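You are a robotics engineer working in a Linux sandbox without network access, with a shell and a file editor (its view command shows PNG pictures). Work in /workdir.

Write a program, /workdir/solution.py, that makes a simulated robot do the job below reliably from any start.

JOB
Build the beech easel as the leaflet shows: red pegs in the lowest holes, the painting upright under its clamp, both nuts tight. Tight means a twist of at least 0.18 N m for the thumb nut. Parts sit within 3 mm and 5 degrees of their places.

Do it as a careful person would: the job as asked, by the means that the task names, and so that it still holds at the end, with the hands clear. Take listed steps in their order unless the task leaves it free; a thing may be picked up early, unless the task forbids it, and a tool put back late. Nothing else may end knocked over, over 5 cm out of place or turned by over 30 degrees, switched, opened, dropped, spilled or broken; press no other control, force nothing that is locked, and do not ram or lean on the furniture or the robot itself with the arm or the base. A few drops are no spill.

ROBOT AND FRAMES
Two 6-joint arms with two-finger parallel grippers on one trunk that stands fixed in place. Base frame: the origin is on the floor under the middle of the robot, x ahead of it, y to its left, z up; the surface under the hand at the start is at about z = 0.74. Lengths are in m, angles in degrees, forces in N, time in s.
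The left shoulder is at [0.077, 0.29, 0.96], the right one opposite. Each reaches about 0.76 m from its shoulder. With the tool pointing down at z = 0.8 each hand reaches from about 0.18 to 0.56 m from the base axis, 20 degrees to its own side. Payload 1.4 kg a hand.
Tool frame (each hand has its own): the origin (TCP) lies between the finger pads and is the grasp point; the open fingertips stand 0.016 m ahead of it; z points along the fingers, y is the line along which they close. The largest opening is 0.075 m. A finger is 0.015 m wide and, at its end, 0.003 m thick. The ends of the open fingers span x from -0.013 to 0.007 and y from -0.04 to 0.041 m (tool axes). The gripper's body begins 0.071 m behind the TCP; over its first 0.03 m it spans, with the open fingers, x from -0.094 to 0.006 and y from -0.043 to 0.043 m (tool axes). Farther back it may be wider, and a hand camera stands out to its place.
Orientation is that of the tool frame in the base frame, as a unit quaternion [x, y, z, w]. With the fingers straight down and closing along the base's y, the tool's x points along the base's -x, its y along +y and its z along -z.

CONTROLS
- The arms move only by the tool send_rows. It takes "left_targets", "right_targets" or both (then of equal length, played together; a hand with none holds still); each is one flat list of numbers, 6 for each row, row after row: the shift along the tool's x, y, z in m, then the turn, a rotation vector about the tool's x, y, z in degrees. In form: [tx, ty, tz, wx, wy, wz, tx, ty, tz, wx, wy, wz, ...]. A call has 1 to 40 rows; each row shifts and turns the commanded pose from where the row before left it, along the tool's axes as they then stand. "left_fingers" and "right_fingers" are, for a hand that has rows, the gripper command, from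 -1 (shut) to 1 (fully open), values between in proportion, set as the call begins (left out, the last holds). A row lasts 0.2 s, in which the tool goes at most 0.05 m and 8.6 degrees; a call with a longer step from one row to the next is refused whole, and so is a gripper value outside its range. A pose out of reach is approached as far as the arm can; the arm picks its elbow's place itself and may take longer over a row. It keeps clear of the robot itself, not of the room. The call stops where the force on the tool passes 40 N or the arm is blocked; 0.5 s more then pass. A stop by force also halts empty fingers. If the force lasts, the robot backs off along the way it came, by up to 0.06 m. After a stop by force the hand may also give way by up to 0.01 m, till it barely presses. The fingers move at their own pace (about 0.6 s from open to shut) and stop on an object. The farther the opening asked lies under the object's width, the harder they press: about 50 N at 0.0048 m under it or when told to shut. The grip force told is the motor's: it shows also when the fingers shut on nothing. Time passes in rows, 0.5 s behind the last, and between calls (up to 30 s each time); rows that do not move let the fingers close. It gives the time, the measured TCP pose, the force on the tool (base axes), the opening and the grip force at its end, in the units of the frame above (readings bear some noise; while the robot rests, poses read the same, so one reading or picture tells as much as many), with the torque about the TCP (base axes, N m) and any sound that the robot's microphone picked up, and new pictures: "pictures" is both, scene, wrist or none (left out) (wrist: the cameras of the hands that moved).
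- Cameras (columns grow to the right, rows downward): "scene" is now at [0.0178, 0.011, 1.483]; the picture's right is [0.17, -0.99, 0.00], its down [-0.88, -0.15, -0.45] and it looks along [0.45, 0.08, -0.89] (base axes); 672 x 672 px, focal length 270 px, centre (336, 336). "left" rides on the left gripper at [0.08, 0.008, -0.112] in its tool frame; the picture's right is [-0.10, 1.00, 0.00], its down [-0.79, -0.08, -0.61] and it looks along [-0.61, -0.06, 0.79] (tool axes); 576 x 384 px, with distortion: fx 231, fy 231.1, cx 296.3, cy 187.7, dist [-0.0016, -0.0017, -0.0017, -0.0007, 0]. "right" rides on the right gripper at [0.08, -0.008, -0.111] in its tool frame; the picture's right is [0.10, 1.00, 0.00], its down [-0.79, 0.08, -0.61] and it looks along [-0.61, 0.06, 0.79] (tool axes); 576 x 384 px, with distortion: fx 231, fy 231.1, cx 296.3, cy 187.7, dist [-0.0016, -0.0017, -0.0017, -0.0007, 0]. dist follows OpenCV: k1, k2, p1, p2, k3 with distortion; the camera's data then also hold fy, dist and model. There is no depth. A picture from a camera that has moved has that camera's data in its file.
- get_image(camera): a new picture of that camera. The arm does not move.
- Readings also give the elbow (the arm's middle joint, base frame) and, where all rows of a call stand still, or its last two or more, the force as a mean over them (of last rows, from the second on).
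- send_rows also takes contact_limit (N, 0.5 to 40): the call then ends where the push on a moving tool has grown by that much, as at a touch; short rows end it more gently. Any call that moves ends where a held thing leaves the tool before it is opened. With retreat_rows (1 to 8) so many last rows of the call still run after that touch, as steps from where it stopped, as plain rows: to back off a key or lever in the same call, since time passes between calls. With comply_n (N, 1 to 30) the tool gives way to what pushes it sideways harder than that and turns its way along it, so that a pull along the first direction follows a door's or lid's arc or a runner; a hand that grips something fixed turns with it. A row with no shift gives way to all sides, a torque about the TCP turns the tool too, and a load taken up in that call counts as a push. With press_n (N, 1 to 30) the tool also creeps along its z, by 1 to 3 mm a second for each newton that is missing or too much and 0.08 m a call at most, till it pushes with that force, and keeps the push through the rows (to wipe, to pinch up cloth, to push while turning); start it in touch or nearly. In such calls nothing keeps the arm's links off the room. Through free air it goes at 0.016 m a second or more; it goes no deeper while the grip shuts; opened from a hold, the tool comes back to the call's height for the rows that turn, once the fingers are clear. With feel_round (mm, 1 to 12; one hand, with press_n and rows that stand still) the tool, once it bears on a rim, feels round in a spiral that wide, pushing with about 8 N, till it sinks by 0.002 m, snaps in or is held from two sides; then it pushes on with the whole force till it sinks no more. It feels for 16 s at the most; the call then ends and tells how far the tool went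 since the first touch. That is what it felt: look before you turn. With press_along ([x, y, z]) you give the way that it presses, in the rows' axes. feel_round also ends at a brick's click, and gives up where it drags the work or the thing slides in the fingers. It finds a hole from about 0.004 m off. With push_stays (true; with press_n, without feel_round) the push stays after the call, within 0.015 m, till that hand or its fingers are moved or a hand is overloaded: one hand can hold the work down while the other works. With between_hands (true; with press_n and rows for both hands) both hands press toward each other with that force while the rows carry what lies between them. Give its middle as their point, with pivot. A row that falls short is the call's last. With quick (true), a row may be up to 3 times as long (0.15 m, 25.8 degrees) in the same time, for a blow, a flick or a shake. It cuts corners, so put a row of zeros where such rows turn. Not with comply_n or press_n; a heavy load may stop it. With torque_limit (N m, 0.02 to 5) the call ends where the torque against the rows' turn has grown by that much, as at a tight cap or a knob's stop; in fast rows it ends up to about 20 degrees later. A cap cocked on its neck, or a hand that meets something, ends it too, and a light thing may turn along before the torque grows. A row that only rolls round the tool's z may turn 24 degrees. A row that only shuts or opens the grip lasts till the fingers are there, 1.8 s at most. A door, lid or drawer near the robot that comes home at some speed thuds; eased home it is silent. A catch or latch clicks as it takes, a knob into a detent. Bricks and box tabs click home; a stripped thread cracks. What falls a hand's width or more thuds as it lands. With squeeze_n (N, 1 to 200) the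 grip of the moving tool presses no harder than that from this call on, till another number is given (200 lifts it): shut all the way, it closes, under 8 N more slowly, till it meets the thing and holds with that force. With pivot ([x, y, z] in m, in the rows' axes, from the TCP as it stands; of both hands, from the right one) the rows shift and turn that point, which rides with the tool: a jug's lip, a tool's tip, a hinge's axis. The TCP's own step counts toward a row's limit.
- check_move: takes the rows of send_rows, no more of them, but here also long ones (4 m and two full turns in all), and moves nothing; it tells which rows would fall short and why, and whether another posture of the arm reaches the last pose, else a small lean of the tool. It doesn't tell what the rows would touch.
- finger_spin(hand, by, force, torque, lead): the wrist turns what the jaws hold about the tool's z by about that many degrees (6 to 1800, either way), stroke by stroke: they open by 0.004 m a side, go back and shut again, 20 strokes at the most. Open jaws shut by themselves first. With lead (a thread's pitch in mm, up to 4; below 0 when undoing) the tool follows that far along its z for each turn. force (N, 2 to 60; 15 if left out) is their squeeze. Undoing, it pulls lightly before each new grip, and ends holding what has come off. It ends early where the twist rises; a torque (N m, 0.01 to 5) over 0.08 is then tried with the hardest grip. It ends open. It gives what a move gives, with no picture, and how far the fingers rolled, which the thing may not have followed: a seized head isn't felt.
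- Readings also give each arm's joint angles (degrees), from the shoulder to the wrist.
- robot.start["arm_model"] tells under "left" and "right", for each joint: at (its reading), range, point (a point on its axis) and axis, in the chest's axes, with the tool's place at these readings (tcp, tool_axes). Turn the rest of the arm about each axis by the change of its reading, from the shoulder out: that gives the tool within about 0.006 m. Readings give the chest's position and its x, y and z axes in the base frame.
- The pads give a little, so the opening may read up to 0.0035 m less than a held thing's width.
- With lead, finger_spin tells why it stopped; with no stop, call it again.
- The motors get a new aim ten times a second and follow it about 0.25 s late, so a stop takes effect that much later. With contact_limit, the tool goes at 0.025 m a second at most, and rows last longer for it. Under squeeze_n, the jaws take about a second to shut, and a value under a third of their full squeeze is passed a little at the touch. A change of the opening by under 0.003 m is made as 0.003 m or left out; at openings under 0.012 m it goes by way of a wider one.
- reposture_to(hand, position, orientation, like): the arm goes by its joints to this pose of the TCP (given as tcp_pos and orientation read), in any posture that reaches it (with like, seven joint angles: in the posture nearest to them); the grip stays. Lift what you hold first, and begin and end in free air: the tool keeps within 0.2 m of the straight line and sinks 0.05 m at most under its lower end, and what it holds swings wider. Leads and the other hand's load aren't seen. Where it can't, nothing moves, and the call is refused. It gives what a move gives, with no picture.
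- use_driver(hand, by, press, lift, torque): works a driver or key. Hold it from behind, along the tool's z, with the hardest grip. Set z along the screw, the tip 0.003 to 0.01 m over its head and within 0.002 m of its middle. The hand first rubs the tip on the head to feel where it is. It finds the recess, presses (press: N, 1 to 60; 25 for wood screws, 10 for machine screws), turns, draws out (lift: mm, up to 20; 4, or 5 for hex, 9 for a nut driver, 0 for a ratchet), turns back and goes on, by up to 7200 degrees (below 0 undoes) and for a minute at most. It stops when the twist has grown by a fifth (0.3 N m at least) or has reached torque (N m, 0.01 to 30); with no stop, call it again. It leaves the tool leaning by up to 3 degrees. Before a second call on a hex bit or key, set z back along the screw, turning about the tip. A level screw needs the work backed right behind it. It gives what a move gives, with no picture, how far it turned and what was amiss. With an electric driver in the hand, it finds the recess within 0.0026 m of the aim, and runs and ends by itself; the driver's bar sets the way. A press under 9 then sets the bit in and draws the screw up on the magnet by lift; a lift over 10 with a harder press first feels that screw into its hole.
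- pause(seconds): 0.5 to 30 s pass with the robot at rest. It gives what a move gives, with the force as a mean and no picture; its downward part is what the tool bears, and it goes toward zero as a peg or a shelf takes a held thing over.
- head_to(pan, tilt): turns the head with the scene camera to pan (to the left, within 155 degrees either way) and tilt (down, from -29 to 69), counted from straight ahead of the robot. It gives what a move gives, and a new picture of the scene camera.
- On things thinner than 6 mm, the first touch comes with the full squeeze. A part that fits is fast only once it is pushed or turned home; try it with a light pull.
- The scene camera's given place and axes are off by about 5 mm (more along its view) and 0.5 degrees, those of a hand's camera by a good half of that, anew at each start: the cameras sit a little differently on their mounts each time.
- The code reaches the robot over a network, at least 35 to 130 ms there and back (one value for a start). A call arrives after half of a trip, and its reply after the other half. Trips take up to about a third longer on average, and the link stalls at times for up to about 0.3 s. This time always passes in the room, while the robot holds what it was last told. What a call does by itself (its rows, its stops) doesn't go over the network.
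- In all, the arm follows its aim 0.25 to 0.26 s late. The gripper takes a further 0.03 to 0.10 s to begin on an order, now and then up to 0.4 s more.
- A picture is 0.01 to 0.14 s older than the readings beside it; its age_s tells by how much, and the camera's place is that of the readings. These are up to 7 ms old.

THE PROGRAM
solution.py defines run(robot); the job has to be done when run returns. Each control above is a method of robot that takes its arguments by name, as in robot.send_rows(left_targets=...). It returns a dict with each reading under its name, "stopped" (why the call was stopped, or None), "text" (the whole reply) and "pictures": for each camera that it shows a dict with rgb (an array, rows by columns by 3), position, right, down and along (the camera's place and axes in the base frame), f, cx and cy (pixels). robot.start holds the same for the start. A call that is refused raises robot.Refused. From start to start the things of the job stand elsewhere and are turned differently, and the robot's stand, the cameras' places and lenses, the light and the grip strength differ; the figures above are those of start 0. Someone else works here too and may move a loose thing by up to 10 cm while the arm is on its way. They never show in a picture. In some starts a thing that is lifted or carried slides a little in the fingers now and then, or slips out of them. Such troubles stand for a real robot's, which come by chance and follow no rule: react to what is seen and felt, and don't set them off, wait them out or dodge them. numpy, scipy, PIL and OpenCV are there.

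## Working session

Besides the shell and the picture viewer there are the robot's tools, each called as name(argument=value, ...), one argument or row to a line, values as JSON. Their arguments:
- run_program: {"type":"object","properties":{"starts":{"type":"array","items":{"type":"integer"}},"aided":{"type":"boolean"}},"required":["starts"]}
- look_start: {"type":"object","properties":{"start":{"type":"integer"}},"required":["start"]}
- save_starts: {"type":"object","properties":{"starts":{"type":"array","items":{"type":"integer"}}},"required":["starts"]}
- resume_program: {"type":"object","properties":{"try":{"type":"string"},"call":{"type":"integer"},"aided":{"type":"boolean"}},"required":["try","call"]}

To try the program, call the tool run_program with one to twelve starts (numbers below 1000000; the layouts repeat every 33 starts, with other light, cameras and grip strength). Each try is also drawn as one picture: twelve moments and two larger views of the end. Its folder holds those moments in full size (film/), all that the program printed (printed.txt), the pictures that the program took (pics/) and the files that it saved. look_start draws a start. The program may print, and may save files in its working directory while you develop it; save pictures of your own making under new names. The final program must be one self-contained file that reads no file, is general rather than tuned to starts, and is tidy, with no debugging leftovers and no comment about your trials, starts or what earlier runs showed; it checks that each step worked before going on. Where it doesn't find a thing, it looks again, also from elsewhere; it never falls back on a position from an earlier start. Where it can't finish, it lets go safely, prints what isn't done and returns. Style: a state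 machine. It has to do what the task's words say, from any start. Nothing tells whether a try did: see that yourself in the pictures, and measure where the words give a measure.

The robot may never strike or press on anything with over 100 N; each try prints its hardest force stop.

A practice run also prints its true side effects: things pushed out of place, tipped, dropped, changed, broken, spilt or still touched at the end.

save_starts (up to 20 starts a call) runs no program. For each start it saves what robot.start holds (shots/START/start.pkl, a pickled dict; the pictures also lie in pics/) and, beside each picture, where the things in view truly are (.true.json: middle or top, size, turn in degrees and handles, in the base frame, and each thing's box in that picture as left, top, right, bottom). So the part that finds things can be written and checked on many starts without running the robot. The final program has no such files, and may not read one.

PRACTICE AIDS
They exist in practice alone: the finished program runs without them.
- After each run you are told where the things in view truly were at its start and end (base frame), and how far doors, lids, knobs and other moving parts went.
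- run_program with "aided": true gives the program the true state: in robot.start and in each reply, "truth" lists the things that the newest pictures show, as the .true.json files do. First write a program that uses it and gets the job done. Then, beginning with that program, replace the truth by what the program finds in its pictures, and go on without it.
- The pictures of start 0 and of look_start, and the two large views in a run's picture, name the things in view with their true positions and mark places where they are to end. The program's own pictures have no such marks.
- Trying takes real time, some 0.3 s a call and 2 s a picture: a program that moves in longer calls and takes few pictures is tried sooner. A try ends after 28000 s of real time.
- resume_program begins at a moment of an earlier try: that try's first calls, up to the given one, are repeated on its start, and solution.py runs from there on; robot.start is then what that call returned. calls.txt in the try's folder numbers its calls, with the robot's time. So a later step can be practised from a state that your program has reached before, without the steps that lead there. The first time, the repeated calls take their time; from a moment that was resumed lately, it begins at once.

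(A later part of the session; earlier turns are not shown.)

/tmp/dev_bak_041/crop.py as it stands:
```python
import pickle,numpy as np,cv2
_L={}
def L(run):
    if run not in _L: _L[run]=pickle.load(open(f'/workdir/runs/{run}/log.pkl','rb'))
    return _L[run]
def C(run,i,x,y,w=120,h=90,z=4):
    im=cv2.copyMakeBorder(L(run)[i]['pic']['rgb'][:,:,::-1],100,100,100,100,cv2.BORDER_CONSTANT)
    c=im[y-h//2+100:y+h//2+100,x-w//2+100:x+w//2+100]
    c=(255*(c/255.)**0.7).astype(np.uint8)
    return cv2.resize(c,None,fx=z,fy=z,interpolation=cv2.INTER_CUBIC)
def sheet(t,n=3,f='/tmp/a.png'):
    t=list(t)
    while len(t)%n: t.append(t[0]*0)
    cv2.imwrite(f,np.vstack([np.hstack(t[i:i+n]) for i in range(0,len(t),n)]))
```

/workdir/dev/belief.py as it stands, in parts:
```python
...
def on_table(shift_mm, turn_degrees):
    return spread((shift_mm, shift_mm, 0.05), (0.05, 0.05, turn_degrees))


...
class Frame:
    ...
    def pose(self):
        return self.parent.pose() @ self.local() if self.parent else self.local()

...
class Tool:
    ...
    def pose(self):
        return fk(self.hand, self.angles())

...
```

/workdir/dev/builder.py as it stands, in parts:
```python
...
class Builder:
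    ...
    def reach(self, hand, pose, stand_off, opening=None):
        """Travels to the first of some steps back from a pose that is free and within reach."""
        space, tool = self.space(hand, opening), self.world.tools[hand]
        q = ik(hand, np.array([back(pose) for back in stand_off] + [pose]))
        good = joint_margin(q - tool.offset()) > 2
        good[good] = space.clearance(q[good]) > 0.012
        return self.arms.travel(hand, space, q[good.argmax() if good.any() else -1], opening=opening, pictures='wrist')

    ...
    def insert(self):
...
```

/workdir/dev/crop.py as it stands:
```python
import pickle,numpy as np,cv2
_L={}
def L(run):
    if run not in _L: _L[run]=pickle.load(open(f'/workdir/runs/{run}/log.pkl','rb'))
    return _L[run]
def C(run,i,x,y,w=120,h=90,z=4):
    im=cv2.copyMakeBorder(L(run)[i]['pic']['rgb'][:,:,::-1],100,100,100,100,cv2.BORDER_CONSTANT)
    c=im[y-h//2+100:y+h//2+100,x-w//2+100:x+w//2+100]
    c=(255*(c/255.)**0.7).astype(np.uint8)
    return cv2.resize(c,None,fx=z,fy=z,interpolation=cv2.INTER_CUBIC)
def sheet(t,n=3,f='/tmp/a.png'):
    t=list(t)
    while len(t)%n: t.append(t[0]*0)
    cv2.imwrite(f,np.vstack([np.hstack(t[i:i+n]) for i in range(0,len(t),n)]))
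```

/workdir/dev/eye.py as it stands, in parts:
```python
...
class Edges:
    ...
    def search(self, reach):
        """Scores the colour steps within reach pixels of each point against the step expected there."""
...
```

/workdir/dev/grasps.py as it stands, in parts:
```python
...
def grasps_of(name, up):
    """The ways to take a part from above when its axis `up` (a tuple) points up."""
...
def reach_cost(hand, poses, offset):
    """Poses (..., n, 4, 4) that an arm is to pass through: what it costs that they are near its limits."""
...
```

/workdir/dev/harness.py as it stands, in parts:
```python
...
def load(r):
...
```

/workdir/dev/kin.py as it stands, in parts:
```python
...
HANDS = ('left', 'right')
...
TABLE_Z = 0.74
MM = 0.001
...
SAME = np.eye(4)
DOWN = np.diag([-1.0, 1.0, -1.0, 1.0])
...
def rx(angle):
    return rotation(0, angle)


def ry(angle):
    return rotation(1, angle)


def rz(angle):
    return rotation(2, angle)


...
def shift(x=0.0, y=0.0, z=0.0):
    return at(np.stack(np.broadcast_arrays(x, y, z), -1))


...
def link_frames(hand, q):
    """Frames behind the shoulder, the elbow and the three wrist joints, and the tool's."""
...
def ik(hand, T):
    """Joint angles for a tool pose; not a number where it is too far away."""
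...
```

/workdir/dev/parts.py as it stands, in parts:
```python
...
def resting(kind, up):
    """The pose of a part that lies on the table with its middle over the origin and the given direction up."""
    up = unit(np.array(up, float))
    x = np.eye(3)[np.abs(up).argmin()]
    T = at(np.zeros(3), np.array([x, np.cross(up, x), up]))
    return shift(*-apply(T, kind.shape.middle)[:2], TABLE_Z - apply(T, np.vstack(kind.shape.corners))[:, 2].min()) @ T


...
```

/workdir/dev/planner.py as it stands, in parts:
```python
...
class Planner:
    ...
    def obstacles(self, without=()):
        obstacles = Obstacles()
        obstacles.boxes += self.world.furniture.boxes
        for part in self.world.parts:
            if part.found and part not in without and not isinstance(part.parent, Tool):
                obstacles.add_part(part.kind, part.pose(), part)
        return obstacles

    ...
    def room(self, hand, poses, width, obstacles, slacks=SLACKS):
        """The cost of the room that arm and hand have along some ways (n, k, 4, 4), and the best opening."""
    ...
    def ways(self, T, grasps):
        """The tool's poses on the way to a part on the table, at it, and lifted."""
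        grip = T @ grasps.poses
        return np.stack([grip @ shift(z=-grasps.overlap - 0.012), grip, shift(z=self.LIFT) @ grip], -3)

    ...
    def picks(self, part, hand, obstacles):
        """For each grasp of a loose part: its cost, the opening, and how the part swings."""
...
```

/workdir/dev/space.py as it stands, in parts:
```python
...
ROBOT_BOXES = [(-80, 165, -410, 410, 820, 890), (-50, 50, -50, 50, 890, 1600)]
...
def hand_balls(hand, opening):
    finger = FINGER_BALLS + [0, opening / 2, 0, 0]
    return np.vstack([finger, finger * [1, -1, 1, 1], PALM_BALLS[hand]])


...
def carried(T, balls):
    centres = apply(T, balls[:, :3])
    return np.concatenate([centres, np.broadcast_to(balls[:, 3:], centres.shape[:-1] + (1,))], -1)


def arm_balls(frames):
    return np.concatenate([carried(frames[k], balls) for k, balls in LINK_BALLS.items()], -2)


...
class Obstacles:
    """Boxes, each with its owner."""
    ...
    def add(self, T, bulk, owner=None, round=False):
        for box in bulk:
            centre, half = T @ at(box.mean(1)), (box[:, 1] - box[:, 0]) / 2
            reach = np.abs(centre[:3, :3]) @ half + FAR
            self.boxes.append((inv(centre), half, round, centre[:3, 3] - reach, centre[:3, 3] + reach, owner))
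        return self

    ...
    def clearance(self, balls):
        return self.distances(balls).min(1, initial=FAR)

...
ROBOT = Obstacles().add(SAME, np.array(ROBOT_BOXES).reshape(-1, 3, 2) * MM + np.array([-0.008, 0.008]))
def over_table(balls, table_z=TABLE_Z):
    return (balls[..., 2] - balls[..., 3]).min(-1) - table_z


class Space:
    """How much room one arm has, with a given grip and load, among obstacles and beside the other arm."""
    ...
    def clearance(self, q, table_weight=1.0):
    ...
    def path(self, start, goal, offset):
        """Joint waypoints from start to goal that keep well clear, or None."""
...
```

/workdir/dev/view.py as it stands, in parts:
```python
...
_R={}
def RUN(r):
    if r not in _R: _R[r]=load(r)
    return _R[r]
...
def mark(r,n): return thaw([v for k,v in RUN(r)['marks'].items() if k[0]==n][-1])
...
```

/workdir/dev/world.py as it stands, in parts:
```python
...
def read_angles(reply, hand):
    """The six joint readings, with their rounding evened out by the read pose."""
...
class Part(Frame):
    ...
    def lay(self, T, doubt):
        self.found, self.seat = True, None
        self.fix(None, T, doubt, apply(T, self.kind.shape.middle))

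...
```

```bash
cd /workdir/dev; cat > /tmp/a.py <<'E'
import sys; sys.path.insert(0,'/workdir/dev')
from view import *; from view import _R
import glob,json
def world_of(s):
    T=json.load(open(f'/workdir/shots/{s}/pics/000_scene.true.json')); return T if isinstance(T,list) else T['things']
yaw,pitch,lean=[a.ravel() for a in np.meshgrid(np.arange(0,360,7.5),np.arange(-60,61,5.),np.arange(-40,41,5.))]
for xy in ((0.188,-0.077),(0.199,-0.307),(0.212,0.226),(0.217,-0.261)):
  for hand in HANDS:
    G=shift(*xy,TABLE_Z+0.013)@rz(yaw)@DOWN@rx(lean)@ry(pitch)@shift(z=-0.009)
    W=np.stack([G@shift(z=-0.025),G,shift(z=0.035)@G],1); c=reach_cost(hand,W[:,:2],np.zeros(6)); ok=np.nonzero(np.isfinite(c))[0]
    if not len(ok): print(xy,hand,'none'); continue
    hb=carried(G[ok],hand_balls(hand,0.04)); room=np.concatenate([ROBOT.clearance(hb[i:i+300]) for i in range(0,len(hb),300)]); tab=over_table(hb)
    full=Space(hand,0.04,Obstacles()).clearance(ik(hand,G[ok]),20)
    for L in (0,10,20,30):
        m=np.nonzero((np.abs(lean[ok])==L)&(tab>0.001))[0]
        if len(m):
            k=m[np.argmax(np.minimum(room[m],0.012)-0.001*c[ok][m])]; print(xy,hand,L,'room %.1f full %.1f table %.1f cost %.1f yaw %d pitch %d'%(room[k]*1000,full[k]*1000,tab[k]*1000,c[ok][k],yaw[ok][k],pitch[ok][k]),G[ok][k][:3,2],ik(hand,G[ok][k]).round(0))
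E
python3 /tmp/a.py
```

```text
(0.188, -0.077) left 0 room 0.2 full 0.2 table 4.4 cost 0.0 yaw 0 pitch 35 [-0.574  0.    -0.819] [55. 68. 63. 70. 62. 49.]
(0.188, -0.077) left 10 room -8.8 full -8.8 table 1.2 cost 0.3 yaw 300 pitch 15 [-0.275  0.14  -0.951] [66. 66. 57. 71. 79.  3.]
(0.188, -0.077) right 0 room 4.5 full 4.5 table 4.4 cost 0.0 yaw 45 pitch 35 [-0.406 -0.406 -0.819] [55. 58. 87. 69. 84.  8.]
(0.188, -0.077) right 10 room -8.8 full -8.8 table 1.2 cost 0.0 yaw 60 pitch 15 [-0.275 -0.14  -0.951] [ 56.  40. 109.  46.  82.  -7.]
(0.199, -0.307) left 0 room -15.1 full -15.1 table 3.1 cost 1.5 yaw 232 pitch -50 [-0.466 -0.608 -0.643] [ 69.  77.  41.  31.  49. -47.]
(0.199, -0.307) right 0 room 12.3 full 12.3 table 4.4 cost 0.0 yaw 15 pitch 35 [-0.554 -0.148 -0.819] [  6.  42. 124.  49.  95.  -7.]
(0.199, -0.307) right 10 room 2.2 full 2.2 table 1.2 cost 0.0 yaw 60 pitch 15 [-0.275 -0.14  -0.951] [ 15.  23. 144.  31.  94. -46.]
(0.212, 0.226) left 0 room 13.5 full 13.5 table 4.4 cost 0.0 yaw 300 pitch 30 [-0.25   0.433 -0.866] [ 40.  39. 123.  46. 100. -17.]
(0.212, 0.226) left 10 room 12.7 full 12.7 table 1.5 cost 0.0 yaw 300 pitch 10 [-0.235  0.065 -0.97 ] [ 30.  24. 137.  32.  86. -31.]
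(0.212, 0.226) right 0 room 16.6 full 16.6 table 4.4 cost 0.1 yaw 315 pitch 35 [-0.406  0.406 -0.819] [ 60.  66.  66.  37.  56. 108.]
(0.212, 0.226) right 10 room -22.7 full -22.7 table 1.2 cost 0.0 yaw 322 pitch 15 [-0.103  0.291 -0.951] [ 66.  61.  68.  38.  78. 103.]
(0.217, -0.261) left 0 room 21.5 full 21.5 table 4.4 cost 1.0 yaw 45 pitch 35 [-0.406 -0.406 -0.819] [ 61.  76.  47.  46.  57. 110.]
(0.217, -0.261) left 10 room -22.7 full -22.7 table 1.2 cost 0.6 yaw 37 pitch 15 [-0.103 -0.291 -0.951] [ 67.  71.  49.  47.  78. 104.]
(0.217, -0.261) right 0 room 12.6 full 12.6 table 4.7 cost 0.0 yaw 60 pitch 20 [-0.171 -0.296 -0.94 ] [ 31.  28. 137.  33.  99. -27.]
(0.217, -0.261) right 10 room 13.9 full 13.9 table 1.8 cost 0.0 yaw 60 pitch 5 [-0.193  0.011 -0.981] [ 20.  19. 143.  28.  86. -41.]
```

```bash
cd /workdir/dev; cat > /tmp/a.py <<'E'
import sys; sys.path.insert(0,'/workdir/dev')
from view import *; from view import _R
b=mark('044_start16',5); p=b.planner
nut=[q for q in b.world.parts if q.kind.name=='nut' and not q.found][0]
g=grasps_of('nut',(0.,0.,1.)); print(np.degrees(np.arcsin(g.poses[:,:2,2])).round(0).tolist())
for x in (0.188,0.184,0.192):
  nut.lay(shift(x,-0.077)@resting(nut.kind,(0,0,1)),on_table(2,0))
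  for h in HANDS:
    c,sl,sw=p.picks(nut,h,p.obstacles()); k=(c+g.cost).argmin(); G=nut.pose()@sw[k]@g.poses[k]
    W=p.ways(nut.pose()@sw[k],g[k])
    print(x,h,c.min(),(c+g.cost)[k],G[:3,2],sl[k],ROBOT.clearance(carried(W,hand_balls(h,0.04)))*1000)
E
python3 /tmp/a.py; cat > /tmp/b.py <<'E'
import sys; sys.path.insert(0,'/workdir/dev')
from view import *; from view import _R
import re
for s in (4,18,22):
    r='044_start%d'%s; R=RUN(r); log=R['log']; k=0
    for i,l in enumerate(log):
        m=re.search(r'(left|right) hand out of reach.*?row (\d+): the arm would meet the robot.s body; short by ([\d.]+)',l[3].get('text',''))
        if m and k<4:
            k+=1; h=m[1]; q=read_angles(l[3],h); fr=link_frames(h,q); hb=carried(fr[-1],hand_balls(h,l[3][h+'_opening']))
            P=Obstacles().add(SAME,np.array(ROBOT_BOXES).reshape(-1,3,2)[:1]*MM)
            d=P.clearance(hb[:,None]); print(s,l[0],m[2],m[3],'hand',(d.min()*1000).round(1),(hand_balls(h,0.04)[d.argmin()]*1000).round(0),hb[d.argmin(),:3].round(3),'arm',(P.clearance(arm_balls(fr)[None])*1000).round(1))
    del _R[r]
E
python3 /tmp/b.py
```

```text
[[0.0, -50.0], [0.0, -45.0], [0.0, -40.0], [0.0, -35.0], [0.0, -30.0], [0.0, -25.0], [0.0, -20.0], [0.0, -15.0], [0.0, -10.0], [0.0, -5.0], [0.0, 0.0], [0.0, 5.0], [0.0, 10.0], [0.0, 15.0], [0.0, 20.0], [0.0, 25.0], [0.0, 30.0], [0.0, 35.0], [0.0, 40.0]]
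0.188 left inf inf [ 0.    -0.766 -0.643] 0.028 [-31.925 -31.925 -31.925]
0.188 right inf inf [ 0.    -0.766 -0.643] 0.0 [-31.925 -31.925 -31.925]
0.184 left inf inf [ 0.    -0.766 -0.643] 0.028 [-35.925 -35.925 -35.925]
0.184 right inf inf [ 0.    -0.766 -0.643] 0.0 [-35.925 -35.925 -35.925]
0.192 left inf inf [ 0.    -0.766 -0.643] 0.028 [-27.925 -27.925 -27.925]
0.192 right inf inf [ 0.    -0.766 -0.643] 0.0 [-27.925 -27.925 -27.925]
4 169 4 0.003 hand 0.9 [  86.   -8. -119.   20.] [ 0.18  -0.046  0.805] arm [50.]
4 175 1 0.008 hand 0.6 [  86.   -8. -119.   20.] [ 0.18  -0.046  0.806] arm [50.]
4 178 1 0.014 hand 0.7 [  86.   -8. -119.   20.] [ 0.18  -0.046  0.806] arm [50.]
4 181 1 0.018 hand 0.8 [  86.   -8. -119.   20.] [ 0.18  -0.046  0.806] arm [50.]
18 96 1 0.005 hand -18.0 [  86.    8. -119.   20.] [ 0.167 -0.053  0.871] arm [50.]
18 118 5 0.004 hand -16.3 [  86.    8. -119.   20.] [ 0.126 -0.103  0.894] arm [50.]
18 193 4 0.003 hand -26.0 [  86.   -8. -119.   20.] [ 0.123 -0.125  0.884] arm [50.]
22 41 11 0.01 hand 5.0 [  7.  45. -66.   2.] [0.172 0.039 0.869] arm [50.]
```

```bash
cd /workdir/dev; sed -i 's/p.picks(nut,h,p.obstacles())/p.picks(nut,h,p.obstacles([q for q in p.loose() if q is not nut]))/' /tmp/a.py; python3 /tmp/a.py | tail -6; cat > /tmp/b.py <<'E'
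import sys; sys.path.insert(0,'/workdir/dev')
from view import *; from view import _R
import re
for s in (4,18,22):
    r='044_start%d'%s; R=RUN(r); log=R['log']; k=0
    for i,l in enumerate(log):
        m=re.search(r'(left|right) hand out of reach.*?row (\d+): the arm would meet the robot.s body; short by ([\d.]+)',l[3].get('text',''))
        if m and k<(1 if s==4 else 4):
            k+=1; h=m[1]; q=read_angles(l[3],h); fr=link_frames(h,q); B=hand_balls(h,l[3][h+'_opening']); hb=carried(fr[-1],B)
            P=Obstacles().add(SAME,np.array(ROBOT_BOXES).reshape(-1,3,2)[:1]*MM)
            d=P.clearance(hb[:,None]); print(s,l[0],'tcp',fr[-1][:3,3].round(3),'z',fr[-1][:3,2].round(2),'x',fr[-1][:3,0].round(2))
            for name,mk in (('cam',B[:,0]>0.08),('bracket',(B[:,2]<-0.12)&(B[:,3]<0.009)),('finger',B[:,2]>-0.07),('palm',(B[:,2]<-0.07)&(B[:,0]<0)&(B[:,3]>0.01))):
                j=np.nonzero(mk)[0][d[mk].argmin()]; print('    ',name,(d[j]*1000).round(1),(B[j]*1000).round(0),hb[j,:3].round(3))
    del _R[r]
E
python3 /tmp/b.py
```

```text
0.188 left 0.323317530631251 1.6294399796108427 [-0.621 -0.166 -0.766] 0.028 [35.262 10.642 13.489]
0.188 right 0.3233175306045688 1.6294399795841605 [-0.621 -0.166 -0.766] 0.028 [35.262 14.559 13.489]
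0.184 left 0.32331753063150354 1.6294399796110952 [-0.621 -0.166 -0.766] 0.028 [31.841  6.922  9.824]
0.184 right 0.3233175306045688 1.6294399795841605 [-0.621 -0.166 -0.766] 0.028 [31.841 10.775  9.824]
0.192 left 0.3233175306314193 1.629439979611011 [-0.621 -0.166 -0.766] 0.028 [38.76  14.425 16.693]
0.192 right 0.0 1.0 [-0.497 -0.287 -0.819] 0.028 [26.536  7.98   9.528]
4 169 tcp [ 0.326 -0.057  0.79 ] z [ 0.74 -0.08 -0.67] x [-0.66  0.1  -0.75]
     cam 0.9 [  86.   -8. -119.   20.] [ 0.18  -0.046  0.805]
     bracket 13.1 [  70.   -8. -125.    8.] [ 0.186 -0.048  0.821]
     finger 50.0 [-5. 12. 16.  0.] [ 0.343 -0.047  0.784]
     palm 46.9 [ -44.    0. -166.   33.] [ 0.232 -0.048  0.934]
18 96 tcp [ 0.29  -0.095  0.802] z [ 0.38 -0.24 -0.89] x [-0.91  0.06 -0.41]
     cam -18.0 [  86.    8. -119.   20.] [ 0.167 -0.053  0.871]
     bracket 6.3 [  70.    8. -125.    8.] [ 0.179 -0.053  0.883]
     finger 50.0 [-5. 12. 16.  0.] [ 0.302 -0.087  0.787]
     palm 50.0 [-83. -32. -74.  13.] [ 0.332 -0.113  0.908]
18 118 tcp [ 0.242 -0.106  0.803] z [ 0.28 -0.14 -0.95] x [-0.94 -0.25 -0.24]
     cam -16.3 [  86.    8. -119.   20.] [ 0.126 -0.103  0.894]
     bracket 5.2 [  70.    8. -125.    8.] [ 0.14  -0.098  0.903]
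     finger 42.3 [  7.  37. -66.   2.] [ 0.209 -0.063  0.856]
     palm 41.2 [ -5.  32. -74.  13.] [ 0.219 -0.064  0.867]
18 193 tcp [ 0.223 -0.083  0.785] z [ 0.21  0.03 -0.98] x [-0.91 -0.37 -0.21]
     cam -26.0 [  86.   -8. -119.   20.] [ 0.123 -0.125  0.884]
     bracket -4.8 [  70.   -8. -125.    8.] [ 0.137 -0.12   0.893]
     finger 23.0 [  7.  37. -66.   2.] [ 0.19  -0.053  0.846]
     palm 22.8 [ -5.  32. -74.  13.] [ 0.201 -0.053  0.857]
22 41 tcp [0.214 0.044 0.804] z [ 0.01  0.15 -0.99] x [-0.28 -0.95 -0.15]
     cam 16.6 [  86.   -8. -119.   20.] [ 0.197 -0.058  0.908]
     bracket 36.8 [  70.   -8. -125.    8.] [ 0.201 -0.044  0.917]
     finger 5.0 [  7.  41. -66.   2.] [0.172 0.039 0.869]
     palm 6.1 [ -5.  32. -74.  13.] [0.184 0.046 0.879]
```

```bash
cd /workdir/dev; cat > /tmp/a.py <<'E'
import sys; sys.path.insert(0,'/workdir/dev')
from view import *; from view import _R
import glob,os
from collections import Counter
for d in sorted(glob.glob('/workdir/runs/0[34]*')):
    r=os.path.basename(d)
    if int(r[:3])<36 or not (os.path.exists(d+'/log.stream') or os.path.exists(d+'/log.pkl')): continue
    try: R=load(r)
    except Exception as e: continue
    C={}
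    for l in R['log']:
        for t in l[3].get('truth') or []:
            if ('nut' in t['name'] or 'cup' in t['name']) and t['centre'][2]<0.762 and t.get('tilt',0)>8: C.setdefault((t['name'],t['tilt'],t['centre'][2]),[]).append(l[0])
    C={k:(v[0],v[-1]) for k,v in C.items() if len(v)>2}
    if C: print(r,C)
E
python3 /tmp/a.py; cat belief.py
```

```text
044_start5 {('thumb nut', 73, 0.753): (587, 719)}

# ---------------------------------------------------------------- what is known, and how well
# One Kalman filter holds the errors of the joint readings, the cameras' mounts and the parts' poses.

def spread(shift_mm, turn_degrees):
    return np.r_[np.ones(3) * shift_mm * MM, np.radians(np.ones(3) * turn_degrees)]


def on_table(shift_mm, turn_degrees):
    return spread((shift_mm, shift_mm, 0.05), (0.05, 0.05, turn_degrees))


class Belief:
    def __init__(self):
        self.mean, self.covariance = np.zeros(0), np.zeros((0, 0))

    def grow(self, n):
        self.mean, self.covariance = np.pad(self.mean, (0, n)), np.pad(self.covariance, (0, n))
        return np.arange(len(self.mean) - n, len(self.mean))

    def fade(self, slots, keep, noise):
        """Keeps a share of what is known of some numbers and adds noise to them."""
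        scale = np.ones(len(self.mean))
        scale[slots] = keep
        self.mean = self.mean * scale
        self.covariance = self.covariance * np.outer(scale, scale)
        self.covariance[slots, slots] += np.square(noise)

    def root(self):
        values, vectors = np.linalg.eigh(self.covariance)
        return vectors * np.sqrt(np.maximum(values, 0))


class Frame:
    """A pose within a parent frame (or in the base frame), uncertain by a twist about a pivot."""

    def __init__(self, belief):
        self.belief, self.slots = belief, belief.grow(6)
        self.parent, self.nominal, self.pivot, self.spread = None, SAME, np.zeros(3), np.zeros(6)

    def fix(self, parent, nominal, doubt, pivot=None):
        self.parent, self.nominal, self.spread = parent, nominal, doubt
        self.pivot = nominal[:3, 3] if pivot is None else pivot
        self.belief.fade(self.slots, 0, doubt)
        return self

    def stir(self, doubt):
        self.belief.fade(self.slots, 1, doubt)

    def local(self):
        return about(self.pivot, twisted(self.belief.mean[self.slots])) @ self.nominal

    def pose(self):
        return self.parent.pose() @ self.local() if self.parent else self.local()

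    def jacobian(self):
        """How each number of the state moves this frame, as twists about the base's origin."""
        J = self.parent.jacobian() if self.parent else np.zeros((6, len(self.belief.mean)))
        T = self.parent.pose() if self.parent else SAME
        axes, pivot = T[:3, :3], apply(T, self.pivot + self.belief.mean[self.slots[:3]])
        J[:, self.slots] = np.block([[axes, np.cross(pivot, axes.T).T], [np.zeros((3, 3)), axes]])
        return J


class Tool:
    """A hand's true frame: its joint readings are off by a steady part and by one that changes as it moves."""
    STEADY = np.radians([1.7, 1.8, 1.8, 1.8, 1.8, 1.8])
    CHANGING = np.radians([0.25, 0.25, 0.3, 0.35, 0.35, 0.4])

    def __init__(self, belief, hand, readings):
        self.belief, self.hand, self.readings = belief, hand, readings
        self.steady, self.changing = belief.grow(6), belief.grow(6)
        belief.fade(self.steady, 0, self.STEADY)
        belief.fade(self.changing, 0, self.CHANGING)

    def moved(self, readings):
        keep = math.exp(-max(norm(readings - self.readings) - 0.1, 0) / 25)
        self.belief.fade(self.changing, keep, self.CHANGING * math.sqrt(1 - keep * keep))
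        self.readings = readings

    def play(self):
        return 0.6 * self.STEADY

    def stir(self, doubt):
        self.belief.fade(self.steady, 1, doubt)

    def offset(self):
        return np.degrees(self.belief.mean[self.steady] + self.belief.mean[self.changing])

    def angles(self):
        return self.readings + self.offset()

    def pose(self):
        return fk(self.hand, self.angles())

    def jacobian(self):
        J = np.zeros((6, len(self.belief.mean)))
        J[:, self.steady] = J[:, self.changing] = joint_twists(self.hand, self.angles())
        return J


class Fit:
    """Moves the state so that the edges of some things fall on the edges in a picture.

    The scenery is a function that gives all things as (shape, pose, frame); the chosen frames are fitted.
    """

    def __init__(self, picture, camera, scenery, chosen):
        self.picture, self.camera, self.scenery, self.chosen = picture, camera, scenery, chosen
        self.belief = belief = camera.belief
        prior, root = belief.mean, belief.root()
        self.step, self.information, doubt = np.zeros(len(prior)), np.eye(len(prior)), None
        for _ in range(6):
            edges, rows = self.edges(7.0 if doubt is None or doubt > 3 else 4.0)
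            if len(rows) < 5:
                break
            rows = rows @ root
            now = float(np.percentile(norm(rows), 85))
            doubt = now if doubt is None else min(now, doubt)
            moved = self.improve(edges, rows, doubt, doubt / now)
            belief.mean = prior + root @ self.step
            if doubt < 1.0 and moved < 0.6:
                break
            doubt = max(doubt / 3, min(moved / 4, doubt * 0.9))
        self.mean, self.covariance = belief.mean, root @ np.linalg.solve(self.information, root.T)
        self.seen, self.support = self.judge()
        belief.mean = prior

    def edges(self, spacing):
        things = self.scenery()
        wanted = [k for k, thing in enumerate(things) if thing[2] in self.chosen]
        edges = Edges(self.picture, self.camera.pose(), [thing[:2] for thing in things], wanted, spacing)
        self.owners = [thing[2] for thing in things]
        rows, own = np.zeros((len(edges.point), len(self.belief.mean))), self.camera.jacobian()
        for k in np.unique(edges.thing):
            its = edges.thing == k
            gain = edges.gain[its]
            rows[its] = np.c_[gain, np.cross(edges.point[its], gain)] @ (things[k][2].jacobian() - own)
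        return edges, rows

    def improve(self, edges, rows, doubt, share):
        """One round: a sampled search where the doubt (pixels) is large, then weighted least squares."""
        reach, width = int(np.clip(3 * doubt + 3, 4, 48)), float(np.clip(doubt / 3, 0.9, 5.0))
        edges.search(reach)
        change = self.sample(edges, rows, reach, width, share) if doubt > 1.5 else np.zeros(len(self.step))
        _, edge, count = np.unique(edges.edge, return_inverse=True, return_counts=True)
        bias = 0.15 ** 2 + (0.12 * MM * norm(edges.gain)) ** 2
        for width in (width * 1.3, width, width, width):
            found, sure = edges.match(rows @ change, width)
            weight = sure / ((0.45 * width) ** 2 + count[edge] * (bias + (0.25 * (width - 0.9)) ** 2))
            self.information = np.eye(len(change)) + (rows.T * weight) @ rows
            change = np.linalg.solve(self.information, (rows.T * weight) @ found - self.step)
        self.step = self.step + change
        return float(np.percentile(np.abs(rows @ change), 90))

    def sample(self, edges, rows, reach, width, share):
        values, vectors = np.linalg.eigh(rows.T @ rows / len(rows))
        modes = vectors[:, -int(np.clip((np.sqrt(np.abs(values)) * share > 0.25 * width).sum(), 1, 6)):]
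        moves = (rows @ modes)[::len(rows) // 500 + 1].astype(np.float32)
        grid = np.arange(-2 * reach, 2 * reach + 1) / 2
        like = (edges.score[..., None] * np.exp(-0.5 * ((edges.place[..., None] - grid) / width) ** 2)).max(1)
        like = like[::len(rows) // 500 + 1]
        random = np.random.default_rng(0)
        mean, covariance = np.zeros(modes.shape[1]), np.eye(modes.shape[1]) * share ** 2 * 1.3
        for _ in range(4):
            tried = np.vstack([mean, random.multivariate_normal(mean, covariance, 700)]).astype(np.float32)
            index = np.clip(np.rint(2 * tried @ moves.T).astype(int) + 2 * reach, 0, 4 * reach)
            score = like[np.arange(len(like)), index].mean(1) - 0.004 * ((tried + self.step @ modes) ** 2).sum(1)
            best = tried[np.argsort(-score)[:20]]
            mean, covariance = best[0], np.atleast_2d(np.cov(best.T)) * 1.2 + 1e-9 * np.eye(len(mean))
        return modes @ mean

    def judge(self):
        """For each chosen frame: how many edge points should show, and what share of them does."""
        edges, _ = self.edges(4.0)
        sure = edges.search(3).match(np.zeros(len(edges.point)), 1.0)[1]
        seen, support = {}, {}
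        for frame in self.chosen:
            its = np.isin(edges.thing, [k for k, owner in enumerate(self.owners) if owner is frame])
            seen[frame] = float(edges.plain[its].sum())
            support[frame] = float(sure[its] @ edges.plain[its] / (seen[frame] + 1e-9))
        self.final = edges
        return seen, support

    def total(self):
        return sum(self.support[frame] * self.seen[frame] for frame in self.chosen)

    def surprise(self):
        return float(self.step @ self.step)

    def accept(self):
        self.belief.mean, self.belief.covariance = self.mean, self.covariance
```

```bash
cd /workdir; for s in 0 15 20 21 23; do grep WALL runs/044_start$s/out.txt; grep -c "look#\|eye2#" runs/044_start$s/out.txt; grep "^#" runs/044_start$s/out.txt | tail -1; done; cat dev/e1.py dev/e12.py; cat dev/dbg.py | head -30
```

```text
WALL 4505 cpu 364 {'call': 2431, 'pic': 1586}
353
#916 2275s report cup right seat 0
WALL 4567 cpu 372 {'call': 2450, 'pic': 1632}
373
#967 2425s report cup right seat 0
WALL 4623 cpu 372 {'call': 2514, 'pic': 1639}
349
#926 2421s report cup right seat 0
WALL 4924 cpu 398 {'call': 2681, 'pic': 1741}
374
#1044 2507s report cup left seat 0
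WALL 5028 cpu 394 {'call': 2808, 'pic': 1712}
401
#1090 2643s report cup right seat 0
class E(Dev):
    TROUBLES=5; MAXTIME=5400; MAXCALLS=1800
def run(robot): launch(robot,E)
class E(Dev):
    TROUBLES=5; MAXTIME=5400; MAXCALLS=25
def run(robot): launch(robot,E)
NAME={'easel sill':'sill','easel foot':'foot','dipper rail':'dipper rail','dipper cup':'cup','easel upright':'upright','ledge peg':'peg','easel ledge':'ledge','small canvas painting':'painting','canvas clamp':'clamp','head rail':'head rail','thumb nut':'nut'}
def true_poses(truth):
    out=[]
    for t in truth:
        if t['name'] in NAME:
            k=KINDS[NAME[t['name']]]; R=rz(t['yaw'])@k.rest
            out.append((k,at(np.array(t['centre'])-R[:3,:3]@k.shape.middle)@R))
    return out
def from_truth(world,truth,noise=0):
    rng=np.random.default_rng(1)
    for k,T in true_poses(truth):
        p=next(p for p in world.parts if p.kind is k and not p.found)
        if noise: T=shift(*rng.normal(0,noise*MM,2))@about(T[:3,3],rz(rng.normal(0,noise/2)))@T
        p.lay(T,on_table(max(noise,0.5),max(noise/2,0.5) if k.name not in('nut','cup') else 0.01))
def overlay(fit,z=2,box=None):
    pic,E=fit.picture,fit.final
    x0,y0,x1,y1=box or (0,0,pic.width,pic.height)
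    im=cv2.resize((255*(pic.rgb[y0:y1,x0:x1,::-1]/255)**0.8).astype(np.uint8),None,fx=z,fy=z,interpolation=cv2.INTER_CUBIC)
    t,s=E.match(np.zeros(len(E.pixel)),1.0)
    for p,w in zip(E.pixel-[x0,y0],s):
        cv2.circle(im,tuple((((p+0.5)*z-0.5)*16).astype(int)),14,(0,255,0) if w>0.3 else (0,0,255),-1,cv2.LINE_AA,4)
    return im
```

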